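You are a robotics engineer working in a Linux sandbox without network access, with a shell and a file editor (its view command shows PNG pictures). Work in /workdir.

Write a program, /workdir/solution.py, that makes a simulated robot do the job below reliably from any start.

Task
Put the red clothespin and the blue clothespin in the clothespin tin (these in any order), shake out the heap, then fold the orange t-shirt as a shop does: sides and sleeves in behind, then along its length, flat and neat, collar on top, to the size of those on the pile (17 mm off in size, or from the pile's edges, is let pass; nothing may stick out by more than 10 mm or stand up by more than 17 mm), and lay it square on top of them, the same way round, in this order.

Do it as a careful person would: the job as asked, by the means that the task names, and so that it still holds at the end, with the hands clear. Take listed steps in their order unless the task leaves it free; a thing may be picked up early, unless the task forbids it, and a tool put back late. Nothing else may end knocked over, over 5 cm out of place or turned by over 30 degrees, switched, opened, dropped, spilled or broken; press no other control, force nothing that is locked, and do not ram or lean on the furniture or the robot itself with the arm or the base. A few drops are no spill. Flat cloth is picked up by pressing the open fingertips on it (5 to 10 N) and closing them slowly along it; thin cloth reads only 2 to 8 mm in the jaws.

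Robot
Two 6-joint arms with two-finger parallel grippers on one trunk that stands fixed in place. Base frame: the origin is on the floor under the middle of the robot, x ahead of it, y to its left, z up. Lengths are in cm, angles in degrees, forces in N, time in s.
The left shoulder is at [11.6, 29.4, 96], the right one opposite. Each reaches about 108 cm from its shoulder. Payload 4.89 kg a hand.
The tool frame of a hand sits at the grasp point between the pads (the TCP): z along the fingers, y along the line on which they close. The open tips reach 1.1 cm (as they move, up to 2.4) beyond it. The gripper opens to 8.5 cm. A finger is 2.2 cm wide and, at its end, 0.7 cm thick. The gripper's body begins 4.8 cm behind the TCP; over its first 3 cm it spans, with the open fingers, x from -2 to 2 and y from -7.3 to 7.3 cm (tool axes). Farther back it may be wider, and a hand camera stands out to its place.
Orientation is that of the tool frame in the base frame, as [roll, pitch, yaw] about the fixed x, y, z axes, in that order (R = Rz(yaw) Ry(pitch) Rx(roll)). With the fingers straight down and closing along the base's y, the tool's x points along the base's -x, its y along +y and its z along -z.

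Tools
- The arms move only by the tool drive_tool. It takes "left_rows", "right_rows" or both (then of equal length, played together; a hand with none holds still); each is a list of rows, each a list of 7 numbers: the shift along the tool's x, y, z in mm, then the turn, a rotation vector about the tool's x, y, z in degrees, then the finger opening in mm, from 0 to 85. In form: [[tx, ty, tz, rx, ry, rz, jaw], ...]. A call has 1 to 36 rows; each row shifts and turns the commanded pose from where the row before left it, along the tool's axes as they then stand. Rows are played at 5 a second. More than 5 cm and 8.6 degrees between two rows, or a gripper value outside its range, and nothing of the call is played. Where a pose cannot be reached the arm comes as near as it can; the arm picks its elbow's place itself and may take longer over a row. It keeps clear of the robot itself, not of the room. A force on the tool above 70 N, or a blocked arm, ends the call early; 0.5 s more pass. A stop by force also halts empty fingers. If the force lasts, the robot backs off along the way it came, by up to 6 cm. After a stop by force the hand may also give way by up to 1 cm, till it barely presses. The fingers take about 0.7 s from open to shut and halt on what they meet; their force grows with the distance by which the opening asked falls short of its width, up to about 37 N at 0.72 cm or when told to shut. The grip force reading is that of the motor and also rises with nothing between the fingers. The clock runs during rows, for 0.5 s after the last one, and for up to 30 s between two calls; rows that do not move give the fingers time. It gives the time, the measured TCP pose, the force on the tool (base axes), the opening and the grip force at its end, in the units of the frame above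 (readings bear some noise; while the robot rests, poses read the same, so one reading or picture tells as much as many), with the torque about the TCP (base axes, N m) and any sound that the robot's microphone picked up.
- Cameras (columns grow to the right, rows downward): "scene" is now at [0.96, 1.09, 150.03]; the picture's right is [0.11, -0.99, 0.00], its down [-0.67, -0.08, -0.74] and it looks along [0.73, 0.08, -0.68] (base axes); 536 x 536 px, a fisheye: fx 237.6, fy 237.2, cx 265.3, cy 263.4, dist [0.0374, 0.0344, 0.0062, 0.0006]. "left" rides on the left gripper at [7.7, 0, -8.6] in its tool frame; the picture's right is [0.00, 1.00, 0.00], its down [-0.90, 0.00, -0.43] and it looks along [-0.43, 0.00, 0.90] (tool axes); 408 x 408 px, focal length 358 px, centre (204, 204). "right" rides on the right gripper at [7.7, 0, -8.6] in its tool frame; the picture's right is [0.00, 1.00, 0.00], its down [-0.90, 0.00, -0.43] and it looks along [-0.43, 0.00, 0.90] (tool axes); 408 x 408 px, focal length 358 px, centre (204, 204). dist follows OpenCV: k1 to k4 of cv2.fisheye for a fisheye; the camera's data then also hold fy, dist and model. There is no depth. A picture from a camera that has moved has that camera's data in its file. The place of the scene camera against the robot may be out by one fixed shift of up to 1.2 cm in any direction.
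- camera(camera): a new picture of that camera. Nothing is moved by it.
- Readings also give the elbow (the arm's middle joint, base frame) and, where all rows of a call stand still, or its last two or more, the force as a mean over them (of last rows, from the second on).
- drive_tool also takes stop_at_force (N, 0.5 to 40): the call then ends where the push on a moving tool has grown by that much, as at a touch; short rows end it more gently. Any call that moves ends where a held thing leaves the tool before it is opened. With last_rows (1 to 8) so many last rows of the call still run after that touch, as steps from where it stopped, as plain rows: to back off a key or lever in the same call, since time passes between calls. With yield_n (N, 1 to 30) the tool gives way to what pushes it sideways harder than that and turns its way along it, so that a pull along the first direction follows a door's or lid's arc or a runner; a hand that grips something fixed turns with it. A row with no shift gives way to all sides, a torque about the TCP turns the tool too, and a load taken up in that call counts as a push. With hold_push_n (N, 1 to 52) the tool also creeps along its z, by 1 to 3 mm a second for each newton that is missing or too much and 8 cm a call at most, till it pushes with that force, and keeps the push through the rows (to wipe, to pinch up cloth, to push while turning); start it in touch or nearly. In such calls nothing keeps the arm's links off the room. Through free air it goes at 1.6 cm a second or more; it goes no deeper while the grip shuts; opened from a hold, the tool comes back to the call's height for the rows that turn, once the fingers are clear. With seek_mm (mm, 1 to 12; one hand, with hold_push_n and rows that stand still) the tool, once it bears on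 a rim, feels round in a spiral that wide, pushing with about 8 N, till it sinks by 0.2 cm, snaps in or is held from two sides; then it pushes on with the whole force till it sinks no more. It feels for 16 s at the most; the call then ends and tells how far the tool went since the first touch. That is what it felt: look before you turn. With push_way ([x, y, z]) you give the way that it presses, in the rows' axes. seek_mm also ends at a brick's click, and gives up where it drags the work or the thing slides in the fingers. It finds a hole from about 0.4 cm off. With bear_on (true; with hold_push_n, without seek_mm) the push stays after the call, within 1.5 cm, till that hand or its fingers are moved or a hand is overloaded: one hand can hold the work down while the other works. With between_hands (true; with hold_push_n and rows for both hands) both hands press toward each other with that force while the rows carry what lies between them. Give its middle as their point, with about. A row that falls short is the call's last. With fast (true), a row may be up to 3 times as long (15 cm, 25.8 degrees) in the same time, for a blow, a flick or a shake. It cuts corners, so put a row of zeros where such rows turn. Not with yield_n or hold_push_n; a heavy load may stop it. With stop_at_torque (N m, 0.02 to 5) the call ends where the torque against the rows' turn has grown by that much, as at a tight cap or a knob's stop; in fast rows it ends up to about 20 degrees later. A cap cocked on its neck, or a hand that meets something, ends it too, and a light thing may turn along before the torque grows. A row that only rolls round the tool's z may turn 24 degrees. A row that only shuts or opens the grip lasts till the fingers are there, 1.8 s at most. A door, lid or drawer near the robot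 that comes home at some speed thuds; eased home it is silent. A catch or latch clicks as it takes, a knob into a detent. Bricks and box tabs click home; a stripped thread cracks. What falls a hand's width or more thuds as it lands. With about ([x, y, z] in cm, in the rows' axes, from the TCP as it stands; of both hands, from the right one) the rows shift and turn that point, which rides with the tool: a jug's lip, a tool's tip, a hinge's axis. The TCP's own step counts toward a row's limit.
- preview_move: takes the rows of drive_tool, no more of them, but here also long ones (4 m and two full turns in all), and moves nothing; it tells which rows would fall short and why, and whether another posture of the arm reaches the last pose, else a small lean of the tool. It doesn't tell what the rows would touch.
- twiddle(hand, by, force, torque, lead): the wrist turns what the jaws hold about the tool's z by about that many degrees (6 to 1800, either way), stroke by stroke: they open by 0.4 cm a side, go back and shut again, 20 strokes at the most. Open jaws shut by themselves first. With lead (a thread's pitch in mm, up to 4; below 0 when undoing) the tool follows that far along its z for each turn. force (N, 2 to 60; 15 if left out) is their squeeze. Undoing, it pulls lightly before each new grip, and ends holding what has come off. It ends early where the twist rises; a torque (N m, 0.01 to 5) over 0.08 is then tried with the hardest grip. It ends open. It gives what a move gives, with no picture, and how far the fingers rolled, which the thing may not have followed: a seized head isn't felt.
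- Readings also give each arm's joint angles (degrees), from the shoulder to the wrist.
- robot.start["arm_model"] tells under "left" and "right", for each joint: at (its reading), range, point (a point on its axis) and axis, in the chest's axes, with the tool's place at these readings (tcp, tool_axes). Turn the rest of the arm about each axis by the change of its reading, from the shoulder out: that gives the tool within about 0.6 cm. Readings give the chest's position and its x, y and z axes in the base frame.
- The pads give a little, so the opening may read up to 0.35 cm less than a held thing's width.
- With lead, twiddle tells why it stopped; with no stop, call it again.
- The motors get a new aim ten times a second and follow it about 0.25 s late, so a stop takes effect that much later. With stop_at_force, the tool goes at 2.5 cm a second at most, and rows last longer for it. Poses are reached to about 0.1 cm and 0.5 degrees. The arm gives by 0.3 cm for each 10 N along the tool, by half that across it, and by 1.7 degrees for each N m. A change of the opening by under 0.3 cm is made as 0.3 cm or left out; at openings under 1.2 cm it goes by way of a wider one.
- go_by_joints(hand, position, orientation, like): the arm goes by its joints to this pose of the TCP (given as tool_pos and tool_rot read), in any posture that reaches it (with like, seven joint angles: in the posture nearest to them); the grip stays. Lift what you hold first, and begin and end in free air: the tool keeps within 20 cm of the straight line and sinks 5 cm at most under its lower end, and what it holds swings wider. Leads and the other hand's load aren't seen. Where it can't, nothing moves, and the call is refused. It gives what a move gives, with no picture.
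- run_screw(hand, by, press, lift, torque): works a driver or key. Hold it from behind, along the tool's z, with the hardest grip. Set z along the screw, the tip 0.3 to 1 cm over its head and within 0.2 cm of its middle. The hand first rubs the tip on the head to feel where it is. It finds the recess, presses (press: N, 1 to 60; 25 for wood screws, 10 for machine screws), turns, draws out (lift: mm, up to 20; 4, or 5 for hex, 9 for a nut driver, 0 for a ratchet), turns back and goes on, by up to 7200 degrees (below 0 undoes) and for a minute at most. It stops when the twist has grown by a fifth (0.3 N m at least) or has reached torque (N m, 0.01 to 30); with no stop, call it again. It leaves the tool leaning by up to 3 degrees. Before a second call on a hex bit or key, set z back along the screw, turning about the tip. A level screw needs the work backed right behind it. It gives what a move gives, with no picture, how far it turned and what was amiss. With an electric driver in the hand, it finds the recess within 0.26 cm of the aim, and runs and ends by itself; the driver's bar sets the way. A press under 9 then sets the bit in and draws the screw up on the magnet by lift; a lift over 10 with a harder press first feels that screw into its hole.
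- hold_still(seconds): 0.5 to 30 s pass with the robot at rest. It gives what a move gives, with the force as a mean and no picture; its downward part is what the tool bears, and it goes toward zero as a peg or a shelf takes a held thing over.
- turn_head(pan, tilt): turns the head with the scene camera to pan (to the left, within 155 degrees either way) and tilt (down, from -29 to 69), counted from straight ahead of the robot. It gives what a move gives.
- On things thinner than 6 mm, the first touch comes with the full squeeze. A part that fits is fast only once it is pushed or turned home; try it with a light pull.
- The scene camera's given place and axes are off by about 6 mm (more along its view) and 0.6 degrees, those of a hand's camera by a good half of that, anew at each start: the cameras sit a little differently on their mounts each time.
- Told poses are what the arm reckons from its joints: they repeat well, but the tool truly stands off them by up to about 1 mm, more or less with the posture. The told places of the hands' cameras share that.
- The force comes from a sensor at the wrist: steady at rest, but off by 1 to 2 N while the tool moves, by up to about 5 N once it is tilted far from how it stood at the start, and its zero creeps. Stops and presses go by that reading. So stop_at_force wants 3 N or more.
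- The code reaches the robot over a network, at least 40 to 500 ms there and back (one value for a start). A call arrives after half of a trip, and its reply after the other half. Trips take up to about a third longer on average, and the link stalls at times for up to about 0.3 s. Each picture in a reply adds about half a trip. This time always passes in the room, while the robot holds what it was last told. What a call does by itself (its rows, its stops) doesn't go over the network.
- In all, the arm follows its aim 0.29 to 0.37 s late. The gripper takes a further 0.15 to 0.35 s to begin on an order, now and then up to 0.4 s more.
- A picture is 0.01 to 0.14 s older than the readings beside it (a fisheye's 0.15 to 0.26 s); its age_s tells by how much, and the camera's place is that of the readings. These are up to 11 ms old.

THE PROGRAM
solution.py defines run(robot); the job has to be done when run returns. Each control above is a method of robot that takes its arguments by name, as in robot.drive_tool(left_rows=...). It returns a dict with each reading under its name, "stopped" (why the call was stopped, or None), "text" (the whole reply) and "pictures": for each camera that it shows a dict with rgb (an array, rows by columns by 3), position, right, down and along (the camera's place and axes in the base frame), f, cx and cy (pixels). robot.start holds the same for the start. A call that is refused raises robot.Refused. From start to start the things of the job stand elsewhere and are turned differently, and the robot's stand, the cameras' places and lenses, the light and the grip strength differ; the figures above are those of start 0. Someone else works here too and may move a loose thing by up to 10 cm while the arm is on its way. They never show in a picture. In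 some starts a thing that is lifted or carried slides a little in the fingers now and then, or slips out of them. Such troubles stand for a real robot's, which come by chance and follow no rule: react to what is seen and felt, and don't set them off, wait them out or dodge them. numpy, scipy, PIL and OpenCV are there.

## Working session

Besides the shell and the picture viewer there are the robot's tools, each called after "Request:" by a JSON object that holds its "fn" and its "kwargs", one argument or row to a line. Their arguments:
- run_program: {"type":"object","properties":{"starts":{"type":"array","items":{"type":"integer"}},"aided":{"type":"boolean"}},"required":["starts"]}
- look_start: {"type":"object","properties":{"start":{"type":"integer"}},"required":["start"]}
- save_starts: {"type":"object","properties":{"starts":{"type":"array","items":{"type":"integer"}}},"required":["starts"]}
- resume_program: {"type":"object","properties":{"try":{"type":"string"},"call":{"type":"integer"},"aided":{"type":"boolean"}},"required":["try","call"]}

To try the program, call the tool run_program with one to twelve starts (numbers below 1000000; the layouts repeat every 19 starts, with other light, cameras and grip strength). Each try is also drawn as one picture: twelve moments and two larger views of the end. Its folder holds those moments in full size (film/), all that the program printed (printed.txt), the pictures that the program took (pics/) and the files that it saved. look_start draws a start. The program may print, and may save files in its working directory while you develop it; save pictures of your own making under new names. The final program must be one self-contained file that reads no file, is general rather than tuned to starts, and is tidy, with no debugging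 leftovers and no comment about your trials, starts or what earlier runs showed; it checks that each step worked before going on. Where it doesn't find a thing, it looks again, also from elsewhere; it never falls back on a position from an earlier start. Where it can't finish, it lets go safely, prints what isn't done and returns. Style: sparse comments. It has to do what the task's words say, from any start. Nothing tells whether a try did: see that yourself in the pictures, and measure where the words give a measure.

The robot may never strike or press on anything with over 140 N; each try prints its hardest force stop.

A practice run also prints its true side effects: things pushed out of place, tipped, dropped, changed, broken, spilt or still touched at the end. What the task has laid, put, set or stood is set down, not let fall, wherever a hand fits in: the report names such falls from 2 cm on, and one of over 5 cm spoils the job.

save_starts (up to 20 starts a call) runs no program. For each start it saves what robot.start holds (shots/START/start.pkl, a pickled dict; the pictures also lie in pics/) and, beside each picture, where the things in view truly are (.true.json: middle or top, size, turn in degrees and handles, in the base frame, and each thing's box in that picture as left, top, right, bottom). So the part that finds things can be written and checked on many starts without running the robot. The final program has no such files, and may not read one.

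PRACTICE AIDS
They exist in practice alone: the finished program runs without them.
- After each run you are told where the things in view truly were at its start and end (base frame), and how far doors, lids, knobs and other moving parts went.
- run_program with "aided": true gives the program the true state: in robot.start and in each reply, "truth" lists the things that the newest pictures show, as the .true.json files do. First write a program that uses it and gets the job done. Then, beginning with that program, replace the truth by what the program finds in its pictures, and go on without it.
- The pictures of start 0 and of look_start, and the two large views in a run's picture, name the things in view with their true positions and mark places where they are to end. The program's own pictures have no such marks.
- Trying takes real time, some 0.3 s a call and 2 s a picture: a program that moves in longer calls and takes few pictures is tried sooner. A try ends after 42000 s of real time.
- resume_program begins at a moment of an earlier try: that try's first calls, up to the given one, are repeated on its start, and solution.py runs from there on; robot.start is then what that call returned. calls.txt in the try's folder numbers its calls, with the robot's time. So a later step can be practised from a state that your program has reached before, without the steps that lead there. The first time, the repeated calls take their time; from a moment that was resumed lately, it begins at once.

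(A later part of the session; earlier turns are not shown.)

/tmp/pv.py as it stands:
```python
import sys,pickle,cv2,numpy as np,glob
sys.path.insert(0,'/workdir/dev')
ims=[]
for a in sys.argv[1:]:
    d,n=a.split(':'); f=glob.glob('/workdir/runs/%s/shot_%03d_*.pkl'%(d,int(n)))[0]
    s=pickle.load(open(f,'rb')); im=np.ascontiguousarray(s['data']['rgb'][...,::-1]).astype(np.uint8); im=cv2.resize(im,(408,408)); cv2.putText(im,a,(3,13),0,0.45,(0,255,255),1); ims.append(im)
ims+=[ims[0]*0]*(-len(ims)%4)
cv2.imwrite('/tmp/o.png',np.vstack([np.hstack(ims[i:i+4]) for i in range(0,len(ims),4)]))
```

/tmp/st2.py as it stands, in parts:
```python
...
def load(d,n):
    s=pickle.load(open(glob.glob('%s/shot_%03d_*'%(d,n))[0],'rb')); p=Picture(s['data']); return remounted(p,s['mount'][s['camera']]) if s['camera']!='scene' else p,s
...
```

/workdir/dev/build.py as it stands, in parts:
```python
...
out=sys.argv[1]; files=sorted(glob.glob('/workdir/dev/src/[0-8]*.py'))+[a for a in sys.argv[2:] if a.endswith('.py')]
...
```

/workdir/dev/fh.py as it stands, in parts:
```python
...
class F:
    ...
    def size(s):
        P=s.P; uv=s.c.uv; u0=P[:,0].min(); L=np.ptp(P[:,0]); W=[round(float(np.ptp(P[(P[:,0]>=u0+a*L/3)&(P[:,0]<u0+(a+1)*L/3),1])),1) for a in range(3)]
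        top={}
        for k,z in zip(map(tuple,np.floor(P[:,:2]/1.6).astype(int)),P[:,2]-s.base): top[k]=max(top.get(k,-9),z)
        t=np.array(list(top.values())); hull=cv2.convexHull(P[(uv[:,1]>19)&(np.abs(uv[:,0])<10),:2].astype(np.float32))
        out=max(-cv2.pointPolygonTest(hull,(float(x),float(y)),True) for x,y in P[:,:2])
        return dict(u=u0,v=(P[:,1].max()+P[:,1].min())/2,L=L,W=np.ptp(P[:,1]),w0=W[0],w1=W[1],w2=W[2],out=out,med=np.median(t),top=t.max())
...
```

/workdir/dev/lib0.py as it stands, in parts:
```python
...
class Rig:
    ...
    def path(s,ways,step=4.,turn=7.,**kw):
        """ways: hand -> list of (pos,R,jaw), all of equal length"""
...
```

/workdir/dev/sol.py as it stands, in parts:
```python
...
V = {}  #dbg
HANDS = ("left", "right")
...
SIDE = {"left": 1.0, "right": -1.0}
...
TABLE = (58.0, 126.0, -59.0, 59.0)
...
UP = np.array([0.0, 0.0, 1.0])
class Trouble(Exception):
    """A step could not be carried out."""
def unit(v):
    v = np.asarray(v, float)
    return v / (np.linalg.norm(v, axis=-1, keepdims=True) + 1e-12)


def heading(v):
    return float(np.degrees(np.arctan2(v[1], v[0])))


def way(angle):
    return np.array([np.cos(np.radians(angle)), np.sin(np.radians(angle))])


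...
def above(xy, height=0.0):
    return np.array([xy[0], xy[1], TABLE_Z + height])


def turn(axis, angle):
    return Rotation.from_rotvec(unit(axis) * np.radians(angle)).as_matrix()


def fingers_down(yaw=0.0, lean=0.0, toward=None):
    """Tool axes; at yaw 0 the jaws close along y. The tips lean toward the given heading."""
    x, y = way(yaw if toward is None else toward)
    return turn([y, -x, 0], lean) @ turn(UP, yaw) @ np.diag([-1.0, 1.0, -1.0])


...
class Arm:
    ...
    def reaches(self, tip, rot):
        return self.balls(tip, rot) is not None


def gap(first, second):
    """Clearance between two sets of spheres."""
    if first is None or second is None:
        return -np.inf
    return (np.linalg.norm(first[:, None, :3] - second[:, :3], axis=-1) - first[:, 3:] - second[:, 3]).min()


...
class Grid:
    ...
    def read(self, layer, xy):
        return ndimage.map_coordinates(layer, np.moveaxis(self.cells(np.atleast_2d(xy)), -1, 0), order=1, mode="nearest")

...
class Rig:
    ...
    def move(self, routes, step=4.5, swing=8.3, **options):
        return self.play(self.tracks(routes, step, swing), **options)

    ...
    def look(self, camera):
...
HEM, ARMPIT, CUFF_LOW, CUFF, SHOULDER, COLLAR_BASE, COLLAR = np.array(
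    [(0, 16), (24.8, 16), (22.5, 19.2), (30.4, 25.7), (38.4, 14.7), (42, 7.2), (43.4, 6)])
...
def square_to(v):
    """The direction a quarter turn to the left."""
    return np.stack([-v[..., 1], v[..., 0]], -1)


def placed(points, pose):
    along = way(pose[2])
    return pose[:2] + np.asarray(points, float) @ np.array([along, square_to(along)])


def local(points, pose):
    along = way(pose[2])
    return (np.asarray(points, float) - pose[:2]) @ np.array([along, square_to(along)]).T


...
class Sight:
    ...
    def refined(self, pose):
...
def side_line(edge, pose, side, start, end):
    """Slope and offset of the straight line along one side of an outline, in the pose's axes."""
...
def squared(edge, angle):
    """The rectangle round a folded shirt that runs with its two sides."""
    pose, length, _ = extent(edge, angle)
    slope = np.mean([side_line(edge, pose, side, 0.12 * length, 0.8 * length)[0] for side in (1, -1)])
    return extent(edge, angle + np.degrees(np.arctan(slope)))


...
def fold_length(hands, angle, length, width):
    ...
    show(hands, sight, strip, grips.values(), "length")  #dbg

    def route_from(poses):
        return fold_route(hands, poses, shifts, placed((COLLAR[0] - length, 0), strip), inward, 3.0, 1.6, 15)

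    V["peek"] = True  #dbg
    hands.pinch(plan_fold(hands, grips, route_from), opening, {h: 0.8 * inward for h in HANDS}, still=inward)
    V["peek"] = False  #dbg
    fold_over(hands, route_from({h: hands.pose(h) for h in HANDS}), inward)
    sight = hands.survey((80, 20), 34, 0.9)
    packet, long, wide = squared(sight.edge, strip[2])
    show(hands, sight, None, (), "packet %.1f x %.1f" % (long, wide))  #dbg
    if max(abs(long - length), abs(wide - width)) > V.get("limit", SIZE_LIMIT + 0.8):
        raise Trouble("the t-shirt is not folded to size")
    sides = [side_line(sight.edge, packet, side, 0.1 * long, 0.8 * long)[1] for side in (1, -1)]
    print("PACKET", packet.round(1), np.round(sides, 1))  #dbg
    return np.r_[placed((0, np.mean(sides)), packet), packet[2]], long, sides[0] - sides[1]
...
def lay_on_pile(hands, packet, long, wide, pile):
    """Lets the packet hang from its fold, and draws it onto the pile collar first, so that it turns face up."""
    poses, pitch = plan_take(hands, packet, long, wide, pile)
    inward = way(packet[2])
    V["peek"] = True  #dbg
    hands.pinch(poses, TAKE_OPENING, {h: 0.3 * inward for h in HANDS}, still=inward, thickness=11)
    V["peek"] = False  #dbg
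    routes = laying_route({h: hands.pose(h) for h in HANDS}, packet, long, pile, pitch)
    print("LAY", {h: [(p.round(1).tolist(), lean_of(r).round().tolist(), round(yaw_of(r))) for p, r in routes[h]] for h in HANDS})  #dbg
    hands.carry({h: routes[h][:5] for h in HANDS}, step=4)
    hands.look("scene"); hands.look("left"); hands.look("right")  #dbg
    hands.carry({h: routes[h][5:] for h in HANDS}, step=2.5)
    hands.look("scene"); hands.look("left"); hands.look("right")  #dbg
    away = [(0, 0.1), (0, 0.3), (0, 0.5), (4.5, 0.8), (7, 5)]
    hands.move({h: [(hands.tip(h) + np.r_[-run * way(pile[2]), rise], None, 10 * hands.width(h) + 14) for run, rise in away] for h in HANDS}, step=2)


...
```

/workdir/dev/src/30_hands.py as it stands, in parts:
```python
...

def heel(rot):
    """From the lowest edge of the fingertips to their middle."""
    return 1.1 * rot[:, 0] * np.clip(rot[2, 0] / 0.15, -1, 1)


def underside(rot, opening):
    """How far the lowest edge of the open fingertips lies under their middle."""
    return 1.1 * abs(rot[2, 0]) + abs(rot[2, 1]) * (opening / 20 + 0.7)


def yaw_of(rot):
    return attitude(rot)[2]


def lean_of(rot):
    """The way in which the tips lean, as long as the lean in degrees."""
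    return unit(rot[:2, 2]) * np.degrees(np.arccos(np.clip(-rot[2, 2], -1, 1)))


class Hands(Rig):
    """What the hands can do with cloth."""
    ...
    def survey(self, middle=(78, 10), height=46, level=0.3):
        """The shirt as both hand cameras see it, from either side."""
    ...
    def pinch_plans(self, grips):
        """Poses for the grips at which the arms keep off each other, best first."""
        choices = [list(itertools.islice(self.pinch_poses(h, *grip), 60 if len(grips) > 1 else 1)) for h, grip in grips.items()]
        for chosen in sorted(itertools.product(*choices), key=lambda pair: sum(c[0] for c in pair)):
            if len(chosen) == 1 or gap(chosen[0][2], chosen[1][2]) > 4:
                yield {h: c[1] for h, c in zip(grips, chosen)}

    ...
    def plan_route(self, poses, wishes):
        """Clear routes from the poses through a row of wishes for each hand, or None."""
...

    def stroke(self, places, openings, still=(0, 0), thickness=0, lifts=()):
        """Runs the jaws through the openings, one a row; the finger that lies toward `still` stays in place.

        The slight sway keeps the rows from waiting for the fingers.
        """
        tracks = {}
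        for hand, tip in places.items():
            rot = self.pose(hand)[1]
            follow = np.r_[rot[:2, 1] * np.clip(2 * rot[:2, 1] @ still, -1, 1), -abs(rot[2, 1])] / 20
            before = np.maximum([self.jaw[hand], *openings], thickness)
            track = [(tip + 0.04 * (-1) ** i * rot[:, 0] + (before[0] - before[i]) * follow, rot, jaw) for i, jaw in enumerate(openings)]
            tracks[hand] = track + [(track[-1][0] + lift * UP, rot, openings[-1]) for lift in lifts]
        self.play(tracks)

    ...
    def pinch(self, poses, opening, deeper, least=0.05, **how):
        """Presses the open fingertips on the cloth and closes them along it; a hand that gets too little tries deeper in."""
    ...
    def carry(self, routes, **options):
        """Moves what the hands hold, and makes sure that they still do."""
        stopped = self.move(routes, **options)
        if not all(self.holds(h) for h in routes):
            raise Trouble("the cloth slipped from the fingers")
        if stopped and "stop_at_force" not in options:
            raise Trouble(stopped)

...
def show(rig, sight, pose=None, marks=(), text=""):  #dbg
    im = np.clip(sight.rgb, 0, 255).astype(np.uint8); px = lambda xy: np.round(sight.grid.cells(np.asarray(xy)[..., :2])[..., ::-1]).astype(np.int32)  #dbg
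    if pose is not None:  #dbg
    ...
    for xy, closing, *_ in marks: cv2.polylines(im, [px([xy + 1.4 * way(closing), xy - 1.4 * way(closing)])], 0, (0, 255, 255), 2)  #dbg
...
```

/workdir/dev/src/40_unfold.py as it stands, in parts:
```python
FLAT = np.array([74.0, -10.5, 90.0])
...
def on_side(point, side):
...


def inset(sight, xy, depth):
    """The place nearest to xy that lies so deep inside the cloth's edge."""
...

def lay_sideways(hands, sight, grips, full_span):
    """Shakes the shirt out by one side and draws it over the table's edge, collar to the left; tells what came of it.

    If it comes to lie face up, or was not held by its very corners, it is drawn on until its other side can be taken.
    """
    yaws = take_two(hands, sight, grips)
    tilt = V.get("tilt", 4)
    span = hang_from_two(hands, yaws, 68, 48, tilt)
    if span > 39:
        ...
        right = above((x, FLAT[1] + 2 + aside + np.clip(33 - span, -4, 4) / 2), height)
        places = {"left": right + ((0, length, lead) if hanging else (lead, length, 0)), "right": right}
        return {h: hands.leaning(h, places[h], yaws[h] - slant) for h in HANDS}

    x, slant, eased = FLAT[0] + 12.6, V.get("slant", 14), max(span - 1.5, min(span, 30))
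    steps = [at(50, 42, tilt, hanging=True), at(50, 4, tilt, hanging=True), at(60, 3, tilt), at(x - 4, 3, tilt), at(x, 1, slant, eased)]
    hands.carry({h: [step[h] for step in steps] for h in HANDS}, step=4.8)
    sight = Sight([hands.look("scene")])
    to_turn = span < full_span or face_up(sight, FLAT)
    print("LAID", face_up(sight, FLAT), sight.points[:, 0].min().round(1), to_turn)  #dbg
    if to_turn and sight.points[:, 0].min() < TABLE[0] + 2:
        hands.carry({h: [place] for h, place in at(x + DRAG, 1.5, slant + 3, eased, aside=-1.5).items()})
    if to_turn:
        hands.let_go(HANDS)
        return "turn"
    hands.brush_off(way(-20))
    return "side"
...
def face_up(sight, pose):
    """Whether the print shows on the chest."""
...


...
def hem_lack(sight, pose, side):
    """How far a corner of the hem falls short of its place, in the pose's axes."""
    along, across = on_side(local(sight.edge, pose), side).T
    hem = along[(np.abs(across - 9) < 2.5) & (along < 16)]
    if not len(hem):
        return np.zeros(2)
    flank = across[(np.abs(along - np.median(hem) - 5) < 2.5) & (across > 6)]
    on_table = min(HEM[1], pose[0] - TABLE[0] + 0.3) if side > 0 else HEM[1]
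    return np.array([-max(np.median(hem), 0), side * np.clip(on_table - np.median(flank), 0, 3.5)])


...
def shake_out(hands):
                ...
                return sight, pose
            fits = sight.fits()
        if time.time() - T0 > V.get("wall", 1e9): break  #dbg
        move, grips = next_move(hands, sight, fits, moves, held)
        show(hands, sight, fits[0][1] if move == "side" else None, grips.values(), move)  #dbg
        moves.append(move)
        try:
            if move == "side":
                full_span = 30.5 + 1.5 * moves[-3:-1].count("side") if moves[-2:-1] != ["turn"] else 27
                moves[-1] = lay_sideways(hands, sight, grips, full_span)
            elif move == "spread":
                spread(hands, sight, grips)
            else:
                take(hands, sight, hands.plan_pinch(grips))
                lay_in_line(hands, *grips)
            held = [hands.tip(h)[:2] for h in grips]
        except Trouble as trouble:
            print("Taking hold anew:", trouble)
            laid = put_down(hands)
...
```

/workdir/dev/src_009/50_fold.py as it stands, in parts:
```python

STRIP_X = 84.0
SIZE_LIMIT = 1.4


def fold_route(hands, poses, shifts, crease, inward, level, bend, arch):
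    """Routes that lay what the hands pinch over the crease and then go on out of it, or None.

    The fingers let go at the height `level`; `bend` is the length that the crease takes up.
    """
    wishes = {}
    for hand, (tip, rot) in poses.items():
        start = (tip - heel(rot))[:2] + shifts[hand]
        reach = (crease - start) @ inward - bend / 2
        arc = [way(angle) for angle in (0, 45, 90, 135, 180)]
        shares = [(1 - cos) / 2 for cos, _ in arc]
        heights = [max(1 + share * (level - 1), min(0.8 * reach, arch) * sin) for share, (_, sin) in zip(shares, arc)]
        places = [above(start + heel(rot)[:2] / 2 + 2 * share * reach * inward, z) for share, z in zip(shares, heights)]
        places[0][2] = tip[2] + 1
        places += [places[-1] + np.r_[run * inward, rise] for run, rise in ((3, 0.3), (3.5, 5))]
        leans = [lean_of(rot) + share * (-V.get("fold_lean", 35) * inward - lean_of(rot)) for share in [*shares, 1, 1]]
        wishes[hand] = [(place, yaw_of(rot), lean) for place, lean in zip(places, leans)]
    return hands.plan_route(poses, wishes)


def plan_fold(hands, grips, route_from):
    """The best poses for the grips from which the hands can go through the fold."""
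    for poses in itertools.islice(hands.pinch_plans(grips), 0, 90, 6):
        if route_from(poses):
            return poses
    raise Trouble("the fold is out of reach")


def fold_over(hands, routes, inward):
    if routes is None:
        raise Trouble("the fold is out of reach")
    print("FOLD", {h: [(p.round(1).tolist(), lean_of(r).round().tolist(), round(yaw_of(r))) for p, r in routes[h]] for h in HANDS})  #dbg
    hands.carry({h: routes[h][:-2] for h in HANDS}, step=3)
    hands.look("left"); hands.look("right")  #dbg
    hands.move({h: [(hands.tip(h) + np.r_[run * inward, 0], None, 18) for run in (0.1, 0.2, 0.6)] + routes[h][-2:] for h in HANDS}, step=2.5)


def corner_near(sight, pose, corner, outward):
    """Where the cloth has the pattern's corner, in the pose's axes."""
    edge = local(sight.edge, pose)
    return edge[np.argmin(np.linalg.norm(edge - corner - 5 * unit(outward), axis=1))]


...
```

```bash
cd /workdir/dev; python3 - <<'EOF'
p='src/40_unfold.py'; s=open(p).read()
s=s.replace('''    hem = along[(np.abs(across - 9) < 2.5) & (along < 16)]
    if not len(hem):
        return np.zeros(2)
    flank = across[(np.abs(along - np.median(hem) - 5) < 2.5) & (across > 6)]
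    on_table = min(HEM[1], pose[0] - TABLE[0] + 0.3) if side > 0 else HEM[1]
    return np.array([-max(np.median(hem), 0), side * np.clip(on_table - np.median(flank), 0, 3.5)])
''','''    due = min(HEM[1], pose[0] - TABLE[0]) if side > 0 else HEM[1]
    hem = np.median([0, *along[(np.abs(across - 9) < 2.5) & (along < 16)]])
    flank = np.median([due, *across[(np.abs(along - hem - 5) < 2.5) & (across > 6)]])
    return np.array([-max(hem, 0), side * np.clip(due - flank, 0, 3.5)])
''')
s=s.replace('def lay_sideways(hands, sight, grips, full_span):','def lay_sideways(hands, sight, grips, to_turn):').replace('to_turn = span < full_span or face_up(sight, FLAT)','to_turn = to_turn or span < 27.5 or face_up(sight, FLAT)')
s=s.replace('''                full_span = 30.5 + 1.5 * moves[-3:-1].count("side") if moves[-2:-1] != ["turn"] else 27
                moves[-1] = lay_sideways(hands, sight, grips, full_span)
''','''                moves[-1] = lay_sideways(hands, sight, grips, moves[-3:] == ["side"] * 3)
''')
a=s.index('def corner_near(') if 'def corner_near(' in s else None
open(p,'w').write(s)

open('src/50_fold.py','w').write('''

STRIP_X = 84.0
SIZE_LIMIT = 1.4
HEM_OPENING = 30.0


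def fold_route(hands, poses, shifts, crease, inward, level, bend, arch, run):
    """Routes that lay what the hands pinch over the crease and then run on out of it, or None.

    The fingers let go at the height `level`; `bend` is the length that the crease takes up.
    """
    wishes = {}
    for hand, (tip, rot) in poses.items():
        start = (tip - heel(rot))[:2] + shifts[hand]
        reach = (crease - start) @ inward - bend / 2
        arc = [way(angle) for angle in (0, 45, 90, 135, 180)]
        shares = [(1 - cos) / 2 for cos, _ in arc]
        heights = [max(1 + share * (level - 1), min(0.8 * reach, arch) * sin) for share, (_, sin) in zip(shares, arc)]
        places = [above(start + heel(rot)[:2] / 2 + 2 * share * reach * inward, z) for share, z in zip(shares, heights)]
        places[0][2] = tip[2] + 1
        places += [places[-1] + np.r_[(run + more) * inward, rise] for more, rise in ((0, V.get("rise", 0.0)), (0.5, 5))]
        leans = [lean_of(rot) + share * (-V.get("fold_lean", 35) * inward - lean_of(rot)) for share in [*shares, 1, 1]]
        wishes[hand] = [(place, yaw_of(rot), lean) for place, lean in zip(places, leans)]
    return hands.plan_route(poses, wishes)


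def plan_fold(choices, route_from):
    """The first choice of poses from which the hands can go through the fold."""
    poses = next(filter(route_from, choices), None)
    if poses is None:
        raise Trouble("the fold is out of reach")
    return poses


def fold_over(hands, routes, inward):
    if routes is None:
        raise Trouble("the fold is out of reach")
    print("FOLD", {h: [(p.round(1).tolist(), lean_of(r).round().tolist(), round(yaw_of(r))) for p, r in routes[h]] for h in HANDS})  #dbg
    hands.carry({h: routes[h][:-2] for h in HANDS}, step=3)
    hands.look("left"); hands.look("right")  #dbg
    hands.move({h: [(hands.tip(h) + np.r_[run * inward, 0], None, 20) for run in (0.1, 0.2, 0.3, 0.6)] + routes[h][-2:] for h in HANDS}, step=2.2)


def corner_near(sight, pose, corner, outward):
    """Where the cloth has the pattern's corner, in the pose's axes."""
    edge = local(sight.edge, pose)
    return edge[np.argmin(np.linalg.norm(edge - corner - 5 * unit(outward), axis=1))]


def fold_side(hands, sight, pose, side, crease, goal):
    """Draws the shirt by one side to the goal pose, and folds that side in, with its sleeve.

    The crease runs through two points given in the pose's axes.
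    """
    start, end = placed(crease, goal)
    inward, depth = -side * square_to(unit(end - start)), V.get("fold_inset", 1.2)
    cuff, hem = (corner_near(sight, pose, *on_side(pair, side)) for pair in ((CUFF, (0.1, 1)), (HEM, (-1, 1))))
    spots = {"left": cuff + on_side((-0.5, -depth - 0.7), side), "right": hem + on_side((1.5, -depth), side)}
    grips = {h: (inset(sight, placed(spots[h], pose), depth), heading(inward), -90 * SIDE[h]) for h in HANDS}
    shifts = {h: placed(spots[h], goal) - placed(spots[h], pose) for h in HANDS}
    shifts["right"] -= 0.5 * max(HEM[1] - side * hem[1] - 0.6, 0) * inward
    print("   corners", cuff.round(1), hem.round(1), pose.round(1), goal.round(1))  #dbg
    show(hands, sight, pose, grips.values(), "fold %d" % side)  #dbg

    def route_from(poses):
        return fold_route(hands, poses, shifts, start, inward, V.get("level", 1.9) + 0.25 * side, 0.8, 10, 3.5)

    poses = plan_fold(itertools.islice(hands.pinch_plans(grips), 0, 90, 6), route_from)
    hands.pinch(poses, V.get("fold_opening", 23), {h: 0.5 * inward for h in HANDS}, still=inward, lifts=(0.6,))
    fold_over(hands, route_from({h: (hands.tip(h) - 0.6 * UP, poses[h][1]) for h in HANDS}) or route_from(poses), inward)


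def fold_sides(hands, sight, pose, width):
    """Folds both sides in; gives the heading of the strip that is left.

    The strip narrows toward the hem, so that its lower half will lie hidden behind the upper one.
    """
    marks, widths = np.array([0, 40.0]), width + np.array(V.get("narrow", (-2.2, 0.6)))
    angle = pose[2] + np.clip(91 - pose[2], -6, 6)
    chest = placed((30, 0), pose)
    goal = np.r_[(max(STRIP_X, chest[0] + 2), chest[1]) - 30 * way(angle), angle]
    fold_side(hands, sight, pose, -1, np.c_[marks, -widths / 2], goal)
    sight = hands.survey((80, 10))
    pose = sight.refined(goal)
    edge = np.polyval(side_line(sight.edge, pose, -1, 4, 37), marks)
    print("FAR EDGE off", (edge + widths / 2).round(1).tolist(), pose.round(1))  #dbg
    if np.any(np.abs(edge + widths / 2) > V.get("limit", (3.5, 2.2))):
        raise Trouble("the first side lies askew")
    fold_side(hands, sight, pose, 1, np.c_[marks, edge + widths], pose)
    return pose[2] + heading((marks[1], (edge + widths / 2) @ (-1, 1)))


def hem_poses(hands, spots, angle):
    """Poses that pinch both side folds at the hem, so that each hand gets both layers; the best first."""
    def choices(hand, tilts, leans, yaws):
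        for tilt, lean, yaw in itertools.product(tilts, leans, yaws):
            rot = turn(UP, angle - 90) @ turn([0, SIDE[hand], 0], tilt) @ fingers_down(90 * SIDE[hand] + yaw, -lean)
            tip = above(spots[hand] + heel(rot)[:2] / 2, underside(rot, HEM_OPENING) - 0.15)
            balls = hands.arms[hand].balls(tip, rot)
            if balls is not None and hands.arms[hand].reaches(tip + (0.5, 0, 6), rot):
                yield 2 * abs(tilt - V.get("hem_tilt", 8)) + 0.7 * abs(lean) + abs(yaw), (tip, rot), balls

    pairs = itertools.product(choices("left", (8, 0, -6), range(0, 49, 8), (0, 15, 30)), choices("right", range(8, 33, 6), (0, 15, 30), (0,)))
    for left, right in sorted(pairs, key=lambda pair: pair[0][0] + pair[1][0]):
        if gap(left[2], right[2]) > 5.5:
            yield {"left": left[1], "right": right[1]}


def fold_length(hands, angle, length, width):
    """Lays the hem over onto the shoulders; gives the packet's pose (middle of the fold, heading to the collar) and size."""
    sight = hands.survey((80, 10), 38, 0.5)
    strip, long, wide = squared(sight.edge, angle)
    print("STRIP", strip.round(1), long, wide, [np.round(side_line(sight.edge, strip, s, 4, 37), 3) for s in (1, -1)])  #dbg
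    if abs(wide - width) > V.get("limit", SIZE_LIMIT + 0.8):
        raise Trouble("the sides are not folded to size")
    strip[:2] = placed((long - COLLAR[0], 0), strip)
    inward, edge = way(strip[2]), local(sight.edge, strip)
    spots, shifts = {}, {}
    for hand in HANDS:
        across = side_line(sight.edge, strip, -SIDE[hand], 2, 10)[1] + SIDE[hand] * (HEM_OPENING / 20 - 0.7)
        hem = np.median([0, *edge[(np.abs(edge[:, 1] - across - 1.5 * SIDE[hand]) < 1) & (edge[:, 0] < 20), 0]])
        spots[hand], shifts[hand] = placed((hem + V.get("hem_inset", 1.6), across), strip), -0.5 * max(hem - 0.6, 0) * inward
        print("   hem", hand, round(hem, 1), round(across, 1))  #dbg
    show(hands, sight, strip, [(xy, strip[2] + 90) for xy in spots.values()], "length")  #dbg

    def route_from(poses):
        return fold_route(hands, poses, shifts, placed((COLLAR[0] - length, 0), strip), inward, 3.0, V.get("bend", 1.6), 15, 1.5)

    poses = plan_fold(itertools.islice(hem_poses(hands, spots, strip[2]), 0, 60, 3), route_from)
    middle = {h: SIDE[h] * square_to(inward) for h in HANDS}
    V["peek"] = True  #dbg
    hands.pinch(poses, HEM_OPENING, {h: 0.5 * inward for h in HANDS}, 0.3, still=middle, lifts=(0.6,))
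    V["peek"] = False  #dbg
    fold_over(hands, route_from({h: (hands.tip(h) - 0.6 * UP, poses[h][1]) for h in HANDS}) or route_from(poses), inward)
    sight = hands.survey((80, 20), 34, 0.9)
    packet, long, wide = squared(sight.edge, strip[2])
    show(hands, sight, None, (), "packet %.1f x %.1f" % (long, wide))  #dbg
    if max(abs(long - length), abs(wide - width)) > V.get("limit", SIZE_LIMIT + 0.8):
        raise Trouble("the t-shirt is not folded to size")
    sides = [side_line(sight.edge, packet, side, 0.1 * long, 0.8 * long)[1] for side in (1, -1)]
    print("PACKET", packet.round(1), np.round(sides, 1))  #dbg
    return np.r_[placed((0, np.mean(sides)), packet), packet[2]], long, sides[0] - sides[1]
''')
EOF
grep -n -A14 "hem right" ../runs/009_start8/log.txt | cut -c1-420;  ls ../runs | tr '\n' ' '
```

```text
284:   hem right 0.3 4.9
285-SIGHT 48 679 True length
286-[332.5|4152]   drive12  left [90.66, -11.53, 82.02] [-179.7, 39.7, 96.4] F [0.7, 0.6, -0.7] w 2.75 0.0
287-[332.5|4152]   drive12  right [81.88, -11.59, 82.0] [180.0, 40.0, -173.8] F [1.0, -2.4, -0.6] w 2.79 0.1
288-[334.0|4166]   drive4  left [90.9, -11.54, 75.0] [180.0, 40.5, 96.2] F [0.3, 0.5, 4.9] w 2.75 0.1
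289-[334.0|4166]   drive4  right [82.0, -11.57, 75.09] [179.7, 40.4, -173.9] F [0.5, -3.0, 8.4] w 2.79 0.4
290-  shot 48 left ([[85.2, -10.6, 74.6], [86.4, -10.3, 75.4], [87.3, 20.8, 76.6], [79.6, 21.8, 76.2]], [81.1, 30.0, 74.2], 0.47, 77.7)
291-  shot 49 right ([[85.2, -10.6, 74.6], [86.4, -10.3, 75.4], [87.3, 20.8, 76.6], [79.6, 21.8, 76.2]], [81.1, 30.0, 74.2], 0.47, 77.7)
292-[336.5|4217]   drive6  left [90.87, -11.56, 74.99] [179.5, 40.6, 95.8] F [0.1, 0.9, 4.6] w 0.44 18.0
293-[336.5|4217]   drive6  right [81.89, -10.32, 75.14] [-179.9, 40.3, -173.7] F [1.6, -4.4, 7.2] w 0.21 5.0
294-  shot 50 left ([[86.1, -10.9, 74.6], [86.2, -10.7, 75.4], [87.3, 20.7, 76.6], [79.6, 21.7, 76.2]], [81.1, 30.0, 74.2], 0.47, 77.7)
295-  shot 51 right ([[86.1, -10.9, 74.6], [86.2, -10.7, 75.4], [87.3, 20.7, 76.6], [79.6, 21.7, 76.2]], [81.1, 30.0, 74.2], 0.47, 77.7)
296-FOLD {'left': [([90.8, -11.1, 76.0], [5.0, -40.0], -84), ([90.2, -5.6, 84.6], [5.0, -40.0], -84), ([88.7, 7.9, 89.0], [-6.0, -38.0], -84), ([87.3, 21.4, 84.6], [-6.0, -36.0], -84), ([86.6, 26.9, 77.0], [4.0, -35.0], -84), ([86.3, 29.9, 77.3], [-6.0, -35.0], -84), ([86.3, 30.4, 82.0], [4.0, -35.0], -84)], 'right': [([81.5, -10.4, 76.1], [40.0, 34.0], 6), ([80.9, -5.2, 84.1], [45.0, 9.0], 6), ([79.5, 7.3, 88.2], [3
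297-[342.7|4367]   drive22  left [86.59, 26.88, 77.14] [-179.9, 34.4, 96.3] F [0.1, -0.2, -0.2] w 0.4 29.9
298-[342.7|4367]   drive22  right [77.46, 25.09, 76.88] [-170.7, 32.6, -171.1] F [0.9, -1.7, -0.4] w 0.21 4.6
002_start2 003_start0 004_start0 004_start1 004_start10 004_start11 004_start2 004_start3 004_start4 004_start5 004_start6 004_start7 004_start8 004_start9 005_start0 005_start1 005_start10 005_start11 005_start2 005_start3 005_start4 005_start5 005_start6 005_start7 005_start8 005_start9 006_start5 007_start2 008_start0 008_start1 008_start10 008_start11 008_start2 008_start3 008_start4 008_start5 008_start6 008_start7 008_start8 008_start9 009_start10 009_start11 009_start12 009_start13 009_start14 009_start15 009_start16 009_start17 009_start18 009_start7 009_start8 009_start9 
```

```bash
cd /workdir/dev; python3 - <<'EOF'
p='src/30_hands.py'; s=open(p).read()
s=s.replace('def stroke(self, places, openings, still=(0, 0), thickness=0, lifts=()):','def stroke(self, places, openings, still=both((0, 0)), thickness=0, lifts=()):').replace('rot[:2, 1] @ still,','rot[:2, 1] @ still[hand],')
s=s.replace('''def heel(rot):''','''def both(value):
    return dict.fromkeys(HANDS, value)


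def heel(rot):''')
open(p,'w').write(s)
p='src/60_stack.py'; s=open(p).read()
s=s.replace('{h: 0.3 * inward for h in HANDS}, still=inward,','both(0.3 * inward), still=both(inward),')
open(p,'w').write(s)
p='src/50_fold.py'; s=open(p).read()
s=s.replace('{h: 0.5 * inward for h in HANDS}, still=inward, lifts=(0.6,))','both(0.5 * inward), still=both(inward))').replace('{h: 0.5 * inward for h in HANDS}, 0.3, still=middle, lifts=(0.6,))','both(0.5 * inward), 0.3, still=middle)')
s=s.replace('route_from({h: (hands.tip(h) - 0.6 * UP, poses[h][1]) for h in HANDS}) or route_from(poses)','route_from({h: hands.pose(h) for h in HANDS})')
s=s.replace('''    hands.carry({h: routes[h][:-2] for h in HANDS}, step=3)''','''    hands.carry({h: [(hands.tip(h) + 0.7 * UP,), routes[h][0], (), *routes[h][:-2]] for h in HANDS}, step=3)''')
s=s.replace('fingers_down(90 * SIDE[hand] + yaw, -lean)','fingers_down(90 + yaw, -lean)').replace('range(8, 33, 6), (0, 15, 30), (0,))','range(8, 33, 6), (15, 0, -15), (0,))')
open(p,'w').write(s)
EOF
cd ..; python3 dev/build.py dev/sol.py; cat > /tmp/fr.py <<'EOF'
# reach of the three folds over shirt poses
import sys,pickle,time; sys.path.insert(0,'/workdir/dev')
from sol import *
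from multiprocessing import Pool
class R: start=pickle.load(open('/workdir/shots/0/start.pkl','rb'))
h=Hands(R)
def closed(p,still,op): return {k:(t+np.r_[still[k]*op/20,0],r) for k,(t,r) in p.items()}
def one(c):
    pose=np.array(c,float); out=[]; marks=np.array([0,40.]); widths=np.array([16,18.8]); t=time.time()
    angle = pose[2] + np.clip(91 - pose[2], -6, 6); chest = placed((30, 0), pose)
    goal = np.r_[(max(STRIP_X, chest[0] + 2), chest[1]) - 30 * way(angle), angle]
    for side in(-1,1):
        a,b=placed(np.c_[marks,side*widths/2],goal); inward=-side*square_to(unit(b-a))
        sp={k:on_side(p,side) for k,p in(('left',CUFF+(-.5,-1.9)),('right',HEM+(1.5,-1.2)))}
        grips={k:(placed(sp[k],pose),heading(inward),-90*SIDE[k]) for k in HANDS}; sh={k:placed(sp[k],goal)-placed(sp[k],pose) for k in HANDS}
        rf=lambda p:fold_route(h,p,sh,a,inward,1.9,.8,10,3.5)
        try: p=plan_fold(itertools.islice(h.pinch_plans(grips),0,90,6),rf); out.append([(round(yaw_of(r)),round(np.linalg.norm(lean_of(r)))) for _,r in p.values()]+['' if rf(closed(p,both(inward),23)) else 'LATE'])
        except Trouble: out.append('FAIL')
        pose=goal
    return np.round(c,1).tolist(),goal.round(1).tolist(),out,round(time.time()-t)
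def two(c):
    pose=np.array(c,float); t=time.time(); inward=way(pose[2]); spots={k:placed((1.8,-SIDE[k]*(c[3]/2-.8)),pose[:3]) for k in HANDS}
    rf=lambda p:fold_route(h,p,both(0),placed((21.2,0),pose[:3]),inward,3,1.6,15,1.5)
    try: p=plan_fold(itertools.islice(hem_poses(h,spots,pose[2]),0,60,3),rf); out=[(round(yaw_of(r)),lean_of(r).round().tolist()) for _,r in p.values()]+['' if rf(closed(p,{k:SIDE[k]*square_to(inward) for k in HANDS},30)) else 'LATE']
    except Trouble: out='FAIL'
    return c,out,round(time.time()-t)
if 'a' in sys.argv[1]:
  for r in Pool(2).map(one,[(x+20*np.sin(np.radians(a-90)),y,a) for x in(70,74,80) for y in(-14,-7) for a in(78,90,102)]): print(*r)
if 'b' in sys.argv[1]:
  for r in Pool(2).map(two,[(x,y,a,w) for x,a in((79,84),(84,90),(86,95),(89,97)) for y in(-14,-8) for w in(14,16.5)]): print(*r)
EOF
time python3 /tmp/fr.py ab
```

```text
[65.8, -14.0, 78.0] [80.9, -14.5, 84.0] [[(-83, 24), (82, 0), ''], [(-94, 0), (86, 0), '']] 2
[70.0, -14.0, 90.0] [84.5, -14.0, 91.0] [[(-91, 8), (89, 0), ''], [(-87, 0), (93, 0), '']] 2
[74.2, -14.0, 102.0] [87.1, -14.5, 96.0] [[(-86, 0), (94, 0), ''], [(-82, 0), (98, 0), '']] 2
[65.8, -7.0, 78.0] [80.9, -7.5, 84.0] [[(-83, 16), (82, 0), ''], [(-94, 0), (86, 0), '']] 2
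[70.0, -7.0, 90.0] [84.5, -7.0, 91.0] [[(-91, 0), (89, 0), ''], [(-87, 0), (93, 0), '']] 2
[74.2, -7.0, 102.0] [87.1, -7.5, 96.0] [[(-86, 0), (94, 8), ''], [(-82, 0), (98, 0), '']] 2
[69.8, -14.0, 78.0] [80.9, -14.5, 84.0] [[(-68, 32), (82, 0), ''], [(-94, 0), (86, 0), '']] 2
[74.0, -14.0, 90.0] [84.5, -14.0, 91.0] [[(-76, 24), (89, 0), ''], [(-87, 0), (93, 0), '']] 2
[78.2, -14.0, 102.0] [87.1, -14.5, 96.0] [[(-86, 8), (94, 16), ''], [(-82, 0), (98, 0), '']] 2
[69.8, -7.0, 78.0] [80.9, -7.5, 84.0] [[(-68, 24), (82, 0), ''], [(-94, 0), (86, 0), '']] 2
[74.0, -7.0, 90.0] [84.5, -7.0, 91.0] [[(-76, 16), (89, 0), ''], [(-87, 0), (93, 0), '']] 2
[78.2, -7.0, 102.0] [87.1, -7.5, 96.0] [[(-86, 0), (79, 16), ''], [(-82, 0), (98, 0), '']] 2
[75.8, -14.0, 78.0] [80.9, -14.5, 84.0] [[(-38, 40), (82, 0), ''], [(-94, 0), (86, 0), '']] 1
[80.0, -14.0, 90.0] [84.5, -14.0, 91.0] [[(-61, 40), (89, 24), ''], [(-87, 0), (93, 0), '']] 2
[84.2, -14.0, 102.0] [87.1, -14.5, 96.0] [[(-71, 32), (64, 24), ''], [(-82, 0), (98, 0), '']] 2
[75.8, -7.0, 78.0] [80.9, -7.5, 84.0] [[(-53, 40), (82, 0), ''], [(-94, 0), (86, 0), '']] 1
[80.0, -7.0, 90.0] [84.5, -7.0, 91.0] [[(-61, 40), (89, 32), ''], [(-87, 0), (93, 0), '']] 2
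[84.2, -7.0, 102.0] [87.1, -7.5, 96.0] [[(-71, 32), (64, 32), ''], [(-82, 0), (98, 0), '']] 2
(79, -14, 84, 14) [(88, [-11.0, -47.0]), (86, [15.0, 14.0]), ''] 2
(79, -14, 84, 16.5) [(84, [-4.0, -40.0]), (85, [9.0, 14.0]), ''] 2
(79, -8, 84, 14) [(88, [-11.0, -47.0]), (86, [15.0, 14.0]), ''] 2
(79, -8, 84, 16.5) [(88, [-11.0, -47.0]), (84, [8.0, -1.0]), ''] 1
(84, -14, 90, 14) [(90, [-0.0, -48.0]), (93, [20.0, 15.0]), ''] 2
(84, -14, 90, 16.5) [(108, [6.0, -46.0]), (92, [14.0, 15.0]), ''] 1
(84, -8, 90, 14) [(94, [-6.0, -48.0]), (92, [14.0, 15.0]), ''] 2
(84, -8, 90, 16.5) [(90, [-0.0, -40.0]), (91, [8.0, 15.0]), ''] 1
(86, -14, 95, 14) [(113, [10.0, -45.0]), (98, [24.0, 18.0]), ''] 2
(86, -14, 95, 16.5) [(113, [10.0, -45.0]), (97, [12.0, 16.0]), ''] 2
(86, -8, 95, 14) [(99, [-2.0, -48.0]), (97, [12.0, 16.0]), ''] 1
(86, -8, 95, 16.5) [(95, [3.0, -40.0]), (96, [6.0, 16.0]), ''] 1
(89, -14, 97, 14) FAIL 0
(89, -14, 97, 16.5) [(130, [22.0, -38.0]), (100, [23.0, 18.0]), ''] 1
(89, -8, 97, 14) [(97, [6.0, -48.0]), (100, [18.0, 18.0]), ''] 1
(89, -8, 97, 16.5) [(115, [12.0, -45.0]), (99, [12.0, 17.0]), ''] 1
real	0m29.182s
user	0m54.684s
sys	0m0.142s
```

```bash
cd /workdir; cat /tmp/pt.py
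```

```text
import sys,pickle,io,contextlib,time; sys.path.insert(0,'/workdir/dev')
from sol import *
from multiprocessing import Pool
class R: start=pickle.load(open('/workdir/shots/0/start.pkl','rb'))
h=Hands(R); pass
def one(c):
    o=io.StringIO(); t=time.time()
    with contextlib.redirect_stdout(o):
        try: plan_take(h,np.array([c[0],9,c[1]]),22,c[2],np.array([c[3],-17,c[4]]))
        except Trouble: print('FAIL')
    return c,o.getvalue().strip().replace('\n',';')[-70:],round(time.time()-t,1)
C=[(x,a,w,px,pa) for x in(80,84,86.5) for a in(86,95,105) for w in(17,) for px,pa in((82.5,-17),(82.5,0),(81,18))]
for r in Pool(2).map(one,C): print(*r)
```

```bash
cd /workdir; sed -i 's/^C=.*/C=[(x,a,w,px,pa) for x in(82,84.5,87) for a in(78,83,88) for w in(17,) for px,pa in((82.5,-17),(81,18))]/' /tmp/pt.py; time python3 /tmp/pt.py
```

```text
(82, 78, 17, 82.5, -17) FAIL 7.7
(82, 78, 17, 81, 18) FAIL 7.7
(82, 83, 17, 82.5, -17) TAKE 12 30 -6 44 4.9 5.8
(82, 83, 17, 81, 18) TAKE 12 30 -6 52 4.9 7.2
(82, 88, 17, 82.5, -17) TAKE 0 38 -6 52 4.9 1.3
(82, 88, 17, 81, 18) TAKE 0 38 -6 52 4.9 1.4
(84.5, 78, 17, 82.5, -17) FAIL 7.5
(84.5, 78, 17, 81, 18) FAIL 7.0
(84.5, 83, 17, 82.5, -17) TAKE 12 30 -6 44 4.9 3.5
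(84.5, 83, 17, 81, 18) TAKE 12 30 -6 52 4.9 3.9
(84.5, 88, 17, 82.5, -17) TAKE 0 38 -6 52 4.9 0.6
(84.5, 88, 17, 81, 18) TAKE 0 38 -6 52 4.9 0.6
(87, 78, 17, 82.5, -17) FAIL 7.1
(87, 78, 17, 81, 18) FAIL 7.2
(87, 83, 17, 82.5, -17) TAKE 12 34 -12 44 4.9 3.6
(87, 83, 17, 81, 18) TAKE 12 34 -12 52 4.9 3.7
(87, 88, 17, 82.5, -17) TAKE 12 30 -6 44 4.9 2.9
(87, 88, 17, 81, 18) TAKE 12 30 -6 52 4.9 2.8
real	0m45.039s
user	1m21.948s
sys	0m0.080s
```

```bash
cd /workdir; python3 /tmp/pv.py 009_start8:40 009_start8:42 009_start8:44 009_start8:46 009_start13:46 009_start13:50 009_start13:52 009_start14:50 009_start8:50 009_start8:52 009_start8:53 009_start8:54; grep -E "shot (4[0-9]|5[0-5]) " runs/009_start8/log.txt | cut -c1-160;  grep -A24 "MISSES pushed" runs/009_start8/log.txt | cut -c1-130
```

```text
  shot 40 left ([[86.0, -9.9, 75.6], [73.1, -12.1, 74.8], [57.7, 18.5, 74.7], [77.8, 21.5, 77.3]], [81.5, 30.1, 74.2], 0.72, 77.7)
  shot 41 right ([[86.0, -9.9, 75.5], [73.1, -12.1, 74.8], [57.7, 18.5, 74.7], [77.8, 21.5, 77.3]], [81.5, 30.1, 74.2], 0.72, 77.7)
  shot 42 left ([[85.8, -10.2, 74.7], [73.1, -12.1, 74.8], [57.7, 18.5, 74.7], [76.7, 21.3, 76.2]], [81.5, 30.1, 74.2], 0.72, 76.8)
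  shot 43 right ([[85.8, -10.2, 74.7], [73.1, -12.1, 74.8], [57.7, 18.5, 74.7], [76.7, 21.3, 76.2]], [81.5, 30.1, 74.2], 0.72, 76.8)
  shot 44 left ([[85.2, -10.6, 74.6], [85.6, -10.6, 76.7], [86.0, 19.2, 77.8], [79.9, 22.0, 76.1]], [81.1, 30.0, 74.2], 0.47, 78.6)
  shot 45 right ([[85.2, -10.6, 74.6], [85.6, -10.5, 76.7], [86.0, 19.2, 77.8], [79.9, 22.0, 76.1]], [81.1, 30.0, 74.2], 0.47, 78.6)
  shot 46 left ([[85.2, -10.6, 74.6], [86.5, -10.3, 75.2], [87.3, 20.8, 76.6], [79.6, 21.8, 76.2]], [81.1, 30.0, 74.2], 0.47, 77.7)
  shot 47 right ([[85.2, -10.6, 74.6], [86.5, -10.3, 75.2], [87.3, 20.8, 76.6], [79.6, 21.8, 76.2]], [81.1, 30.0, 74.2], 0.47, 77.7)
  shot 48 left ([[85.2, -10.6, 74.6], [86.4, -10.3, 75.4], [87.3, 20.8, 76.6], [79.6, 21.8, 76.2]], [81.1, 30.0, 74.2], 0.47, 77.7)
  shot 49 right ([[85.2, -10.6, 74.6], [86.4, -10.3, 75.4], [87.3, 20.8, 76.6], [79.6, 21.8, 76.2]], [81.1, 30.0, 74.2], 0.47, 77.7)
  shot 50 left ([[86.1, -10.9, 74.6], [86.2, -10.7, 75.4], [87.3, 20.7, 76.6], [79.6, 21.7, 76.2]], [81.1, 30.0, 74.2], 0.47, 77.7)
  shot 51 right ([[86.1, -10.9, 74.6], [86.2, -10.7, 75.4], [87.3, 20.7, 76.6], [79.6, 21.7, 76.2]], [81.1, 30.0, 74.2], 0.47, 77.7)
  shot 52 left ([[82.3, 26.9, 77.3], [79.7, 24.8, 75.5], [87.1, 22.9, 75.6], [79.7, 22.9, 75.4]], [80.6, 30.6, 74.2], 0.24, 81.1)
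  shot 53 right ([[82.3, 26.9, 77.3], [79.7, 24.8, 75.5], [87.1, 22.9, 75.6], [79.7, 22.9, 75.4]], [80.6, 30.6, 74.2], 0.24, 81.1)
  shot 54 left ([[80.8, 31.1, 74.8], [79.7, 24.7, 75.6], [87.1, 22.7, 75.8], [79.7, 22.7, 75.6]], [80.6, 30.7, 74.2], 0.25, 80.8)
  shot 55 right ([[80.8, 31.1, 74.8], [79.7, 24.7, 75.6], [87.1, 22.7, 75.8], [79.7, 22.7, 75.6]], [80.6, 30.7, 74.2], 0.25, 80.8)
MISSES pushed 22.8 17.4 [-0.4 -0.1] -2.1 [[-0.5, -0.1], [-1.2, 0.8], [0.3, -0.9], [-0.4, -0.1]]
TRUTH {'name': 'orange t-shirt', 'centre': [80.9, -17.0, 80.7], 'corners': [[90.3, -27.4, 79.8], [94.1, -11.8, 80.1], [74.6, -6.9,
[424.0|5344]   drive5  left [55.97, 44.06, 103.99] [179.7, 0.0, 90.6] F [0.0, 0.6, 0.3] w 5.04 0.1
[424.0|5344]   drive5  right [84.23, -17.9, 85.99] [-179.7, -0.1, 165.1] F [0.3, 0.0, 0.3] w 4.52 0.1
[425.5|5386]   drive4  right [84.35, -17.81, 79.8] [-179.7, 0.1, 165.1] F [-0.3, -0.1, 10.2] w 4.6 1.5
[426.6|5423]   drive2  right [84.2, -17.76, 85.83] [-179.7, 0.0, 165.1] F [1.0, -0.2, 0.2] w 4.52 0.0
[427.7|5426]   drive2  left [56.01, 43.97, 103.97] [179.8, 0.0, 90.6] F [0.0, 0.5, 0.1] w 5.04 0.2
[427.7|5426]   drive2  right [77.43, -16.02, 86.03] [-179.8, 0.1, 165.5] F [1.1, 0.0, 0.1] w 4.52 0.0
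[429.2|5464]   drive4  right [77.53, -15.92, 79.73] [-179.8, 0.1, 165.5] F [-0.6, -0.2, 8.3] w 4.56 0.7
[430.3|5499]   drive2  right [77.42, -16.08, 85.86] [-179.8, 0.0, 165.6] F [1.0, -0.1, -0.3] w 4.52 0.0
[431.9|5505]   drive4  left [56.02, 43.98, 103.96] [-179.8, 0.1, 90.6] F [0.1, 0.3, 0.3] w 5.04 0.1
[431.9|5505]   drive4  right [77.86, -13.25, 103.3] [179.8, -6.0, 179.8] F [0.6, 0.1, -0.1] w 8.51 0.0
  shot 72 right ([[89.3, -19.0, 79.2], [86.9, -20.2, 79.7], [84.2, -12.2, 80.5], [85.0, -21.1, 80.5]], [91.7, -19.8, 79.1], 0.26, 
[433.1|5509]   drive2  left [55.99, 43.97, 104.09] [-179.8, 0.2, 90.5] F [0.3, 0.4, 0.1] w 5.04 0.0
[433.1|5509]   drive2  right [77.84, -21.28, 103.33] [179.7, -6.0, 179.8] F [0.1, 0.0, 0.4] w 8.51 0.0
  shot 73 right ([[89.3, -19.0, 79.2], [86.9, -20.2, 79.7], [84.2, -12.2, 80.5], [85.0, -21.1, 80.5]], [91.7, -19.8, 79.1], 0.26, 
SIGHT 74 360 True stack 22.7 x 17.5
STACK [22.7 17.5] [[0.0, -0.0], [-0.9, 1.1], [0.3, -1.2], [-0.7, -0.1]] {'name': 'orange t-shirt', 'centre': [80.9, -17.0, 80.5], 
[436.8|5518]   drive13  left [55.93, 44.09, 103.9] [-180.0, -0.4, 90.6] F [0.1, 0.2, 0.5] w 5.04 0.1
[436.8|5518]   drive13  right [82.46, -2.21, 83.9] [179.9, 0.7, 75.5] F [0.6, -0.1, 0.3] w 6.04 0.0
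[441.7|5529]   drive21 {'stop_at_force': 6} right [82.46, -2.13, 73.64] [179.9, 0.6, 75.6] F [1.0, -0.2, 0.4] w 6.04 0.0
[442.9|5540]   drive2  right [82.12, -3.42, 73.68] [179.9, 0.4, 75.4] F [1.1, 4.3, 0.8] w 6.04 0.8
[446.4|5574]   drive14  right [83.47, -23.98, 73.65] [-179.8, -0.4, 73.8] F [0.3, 4.6, 0.9] w 6.04 0.1
[447.9|5581]   drive4  right [83.38, -22.02, 85.97] [-179.9, -0.3, 73.8] F [0.7, 0.2, 0.2] w 6.04 0.1
[451.2|5588]   drive13  left [55.95, 44.01, 104.02] [179.8, 0.1, 90.6] F [0.2, -0.1, 0.4] w 5.04 0.1
```

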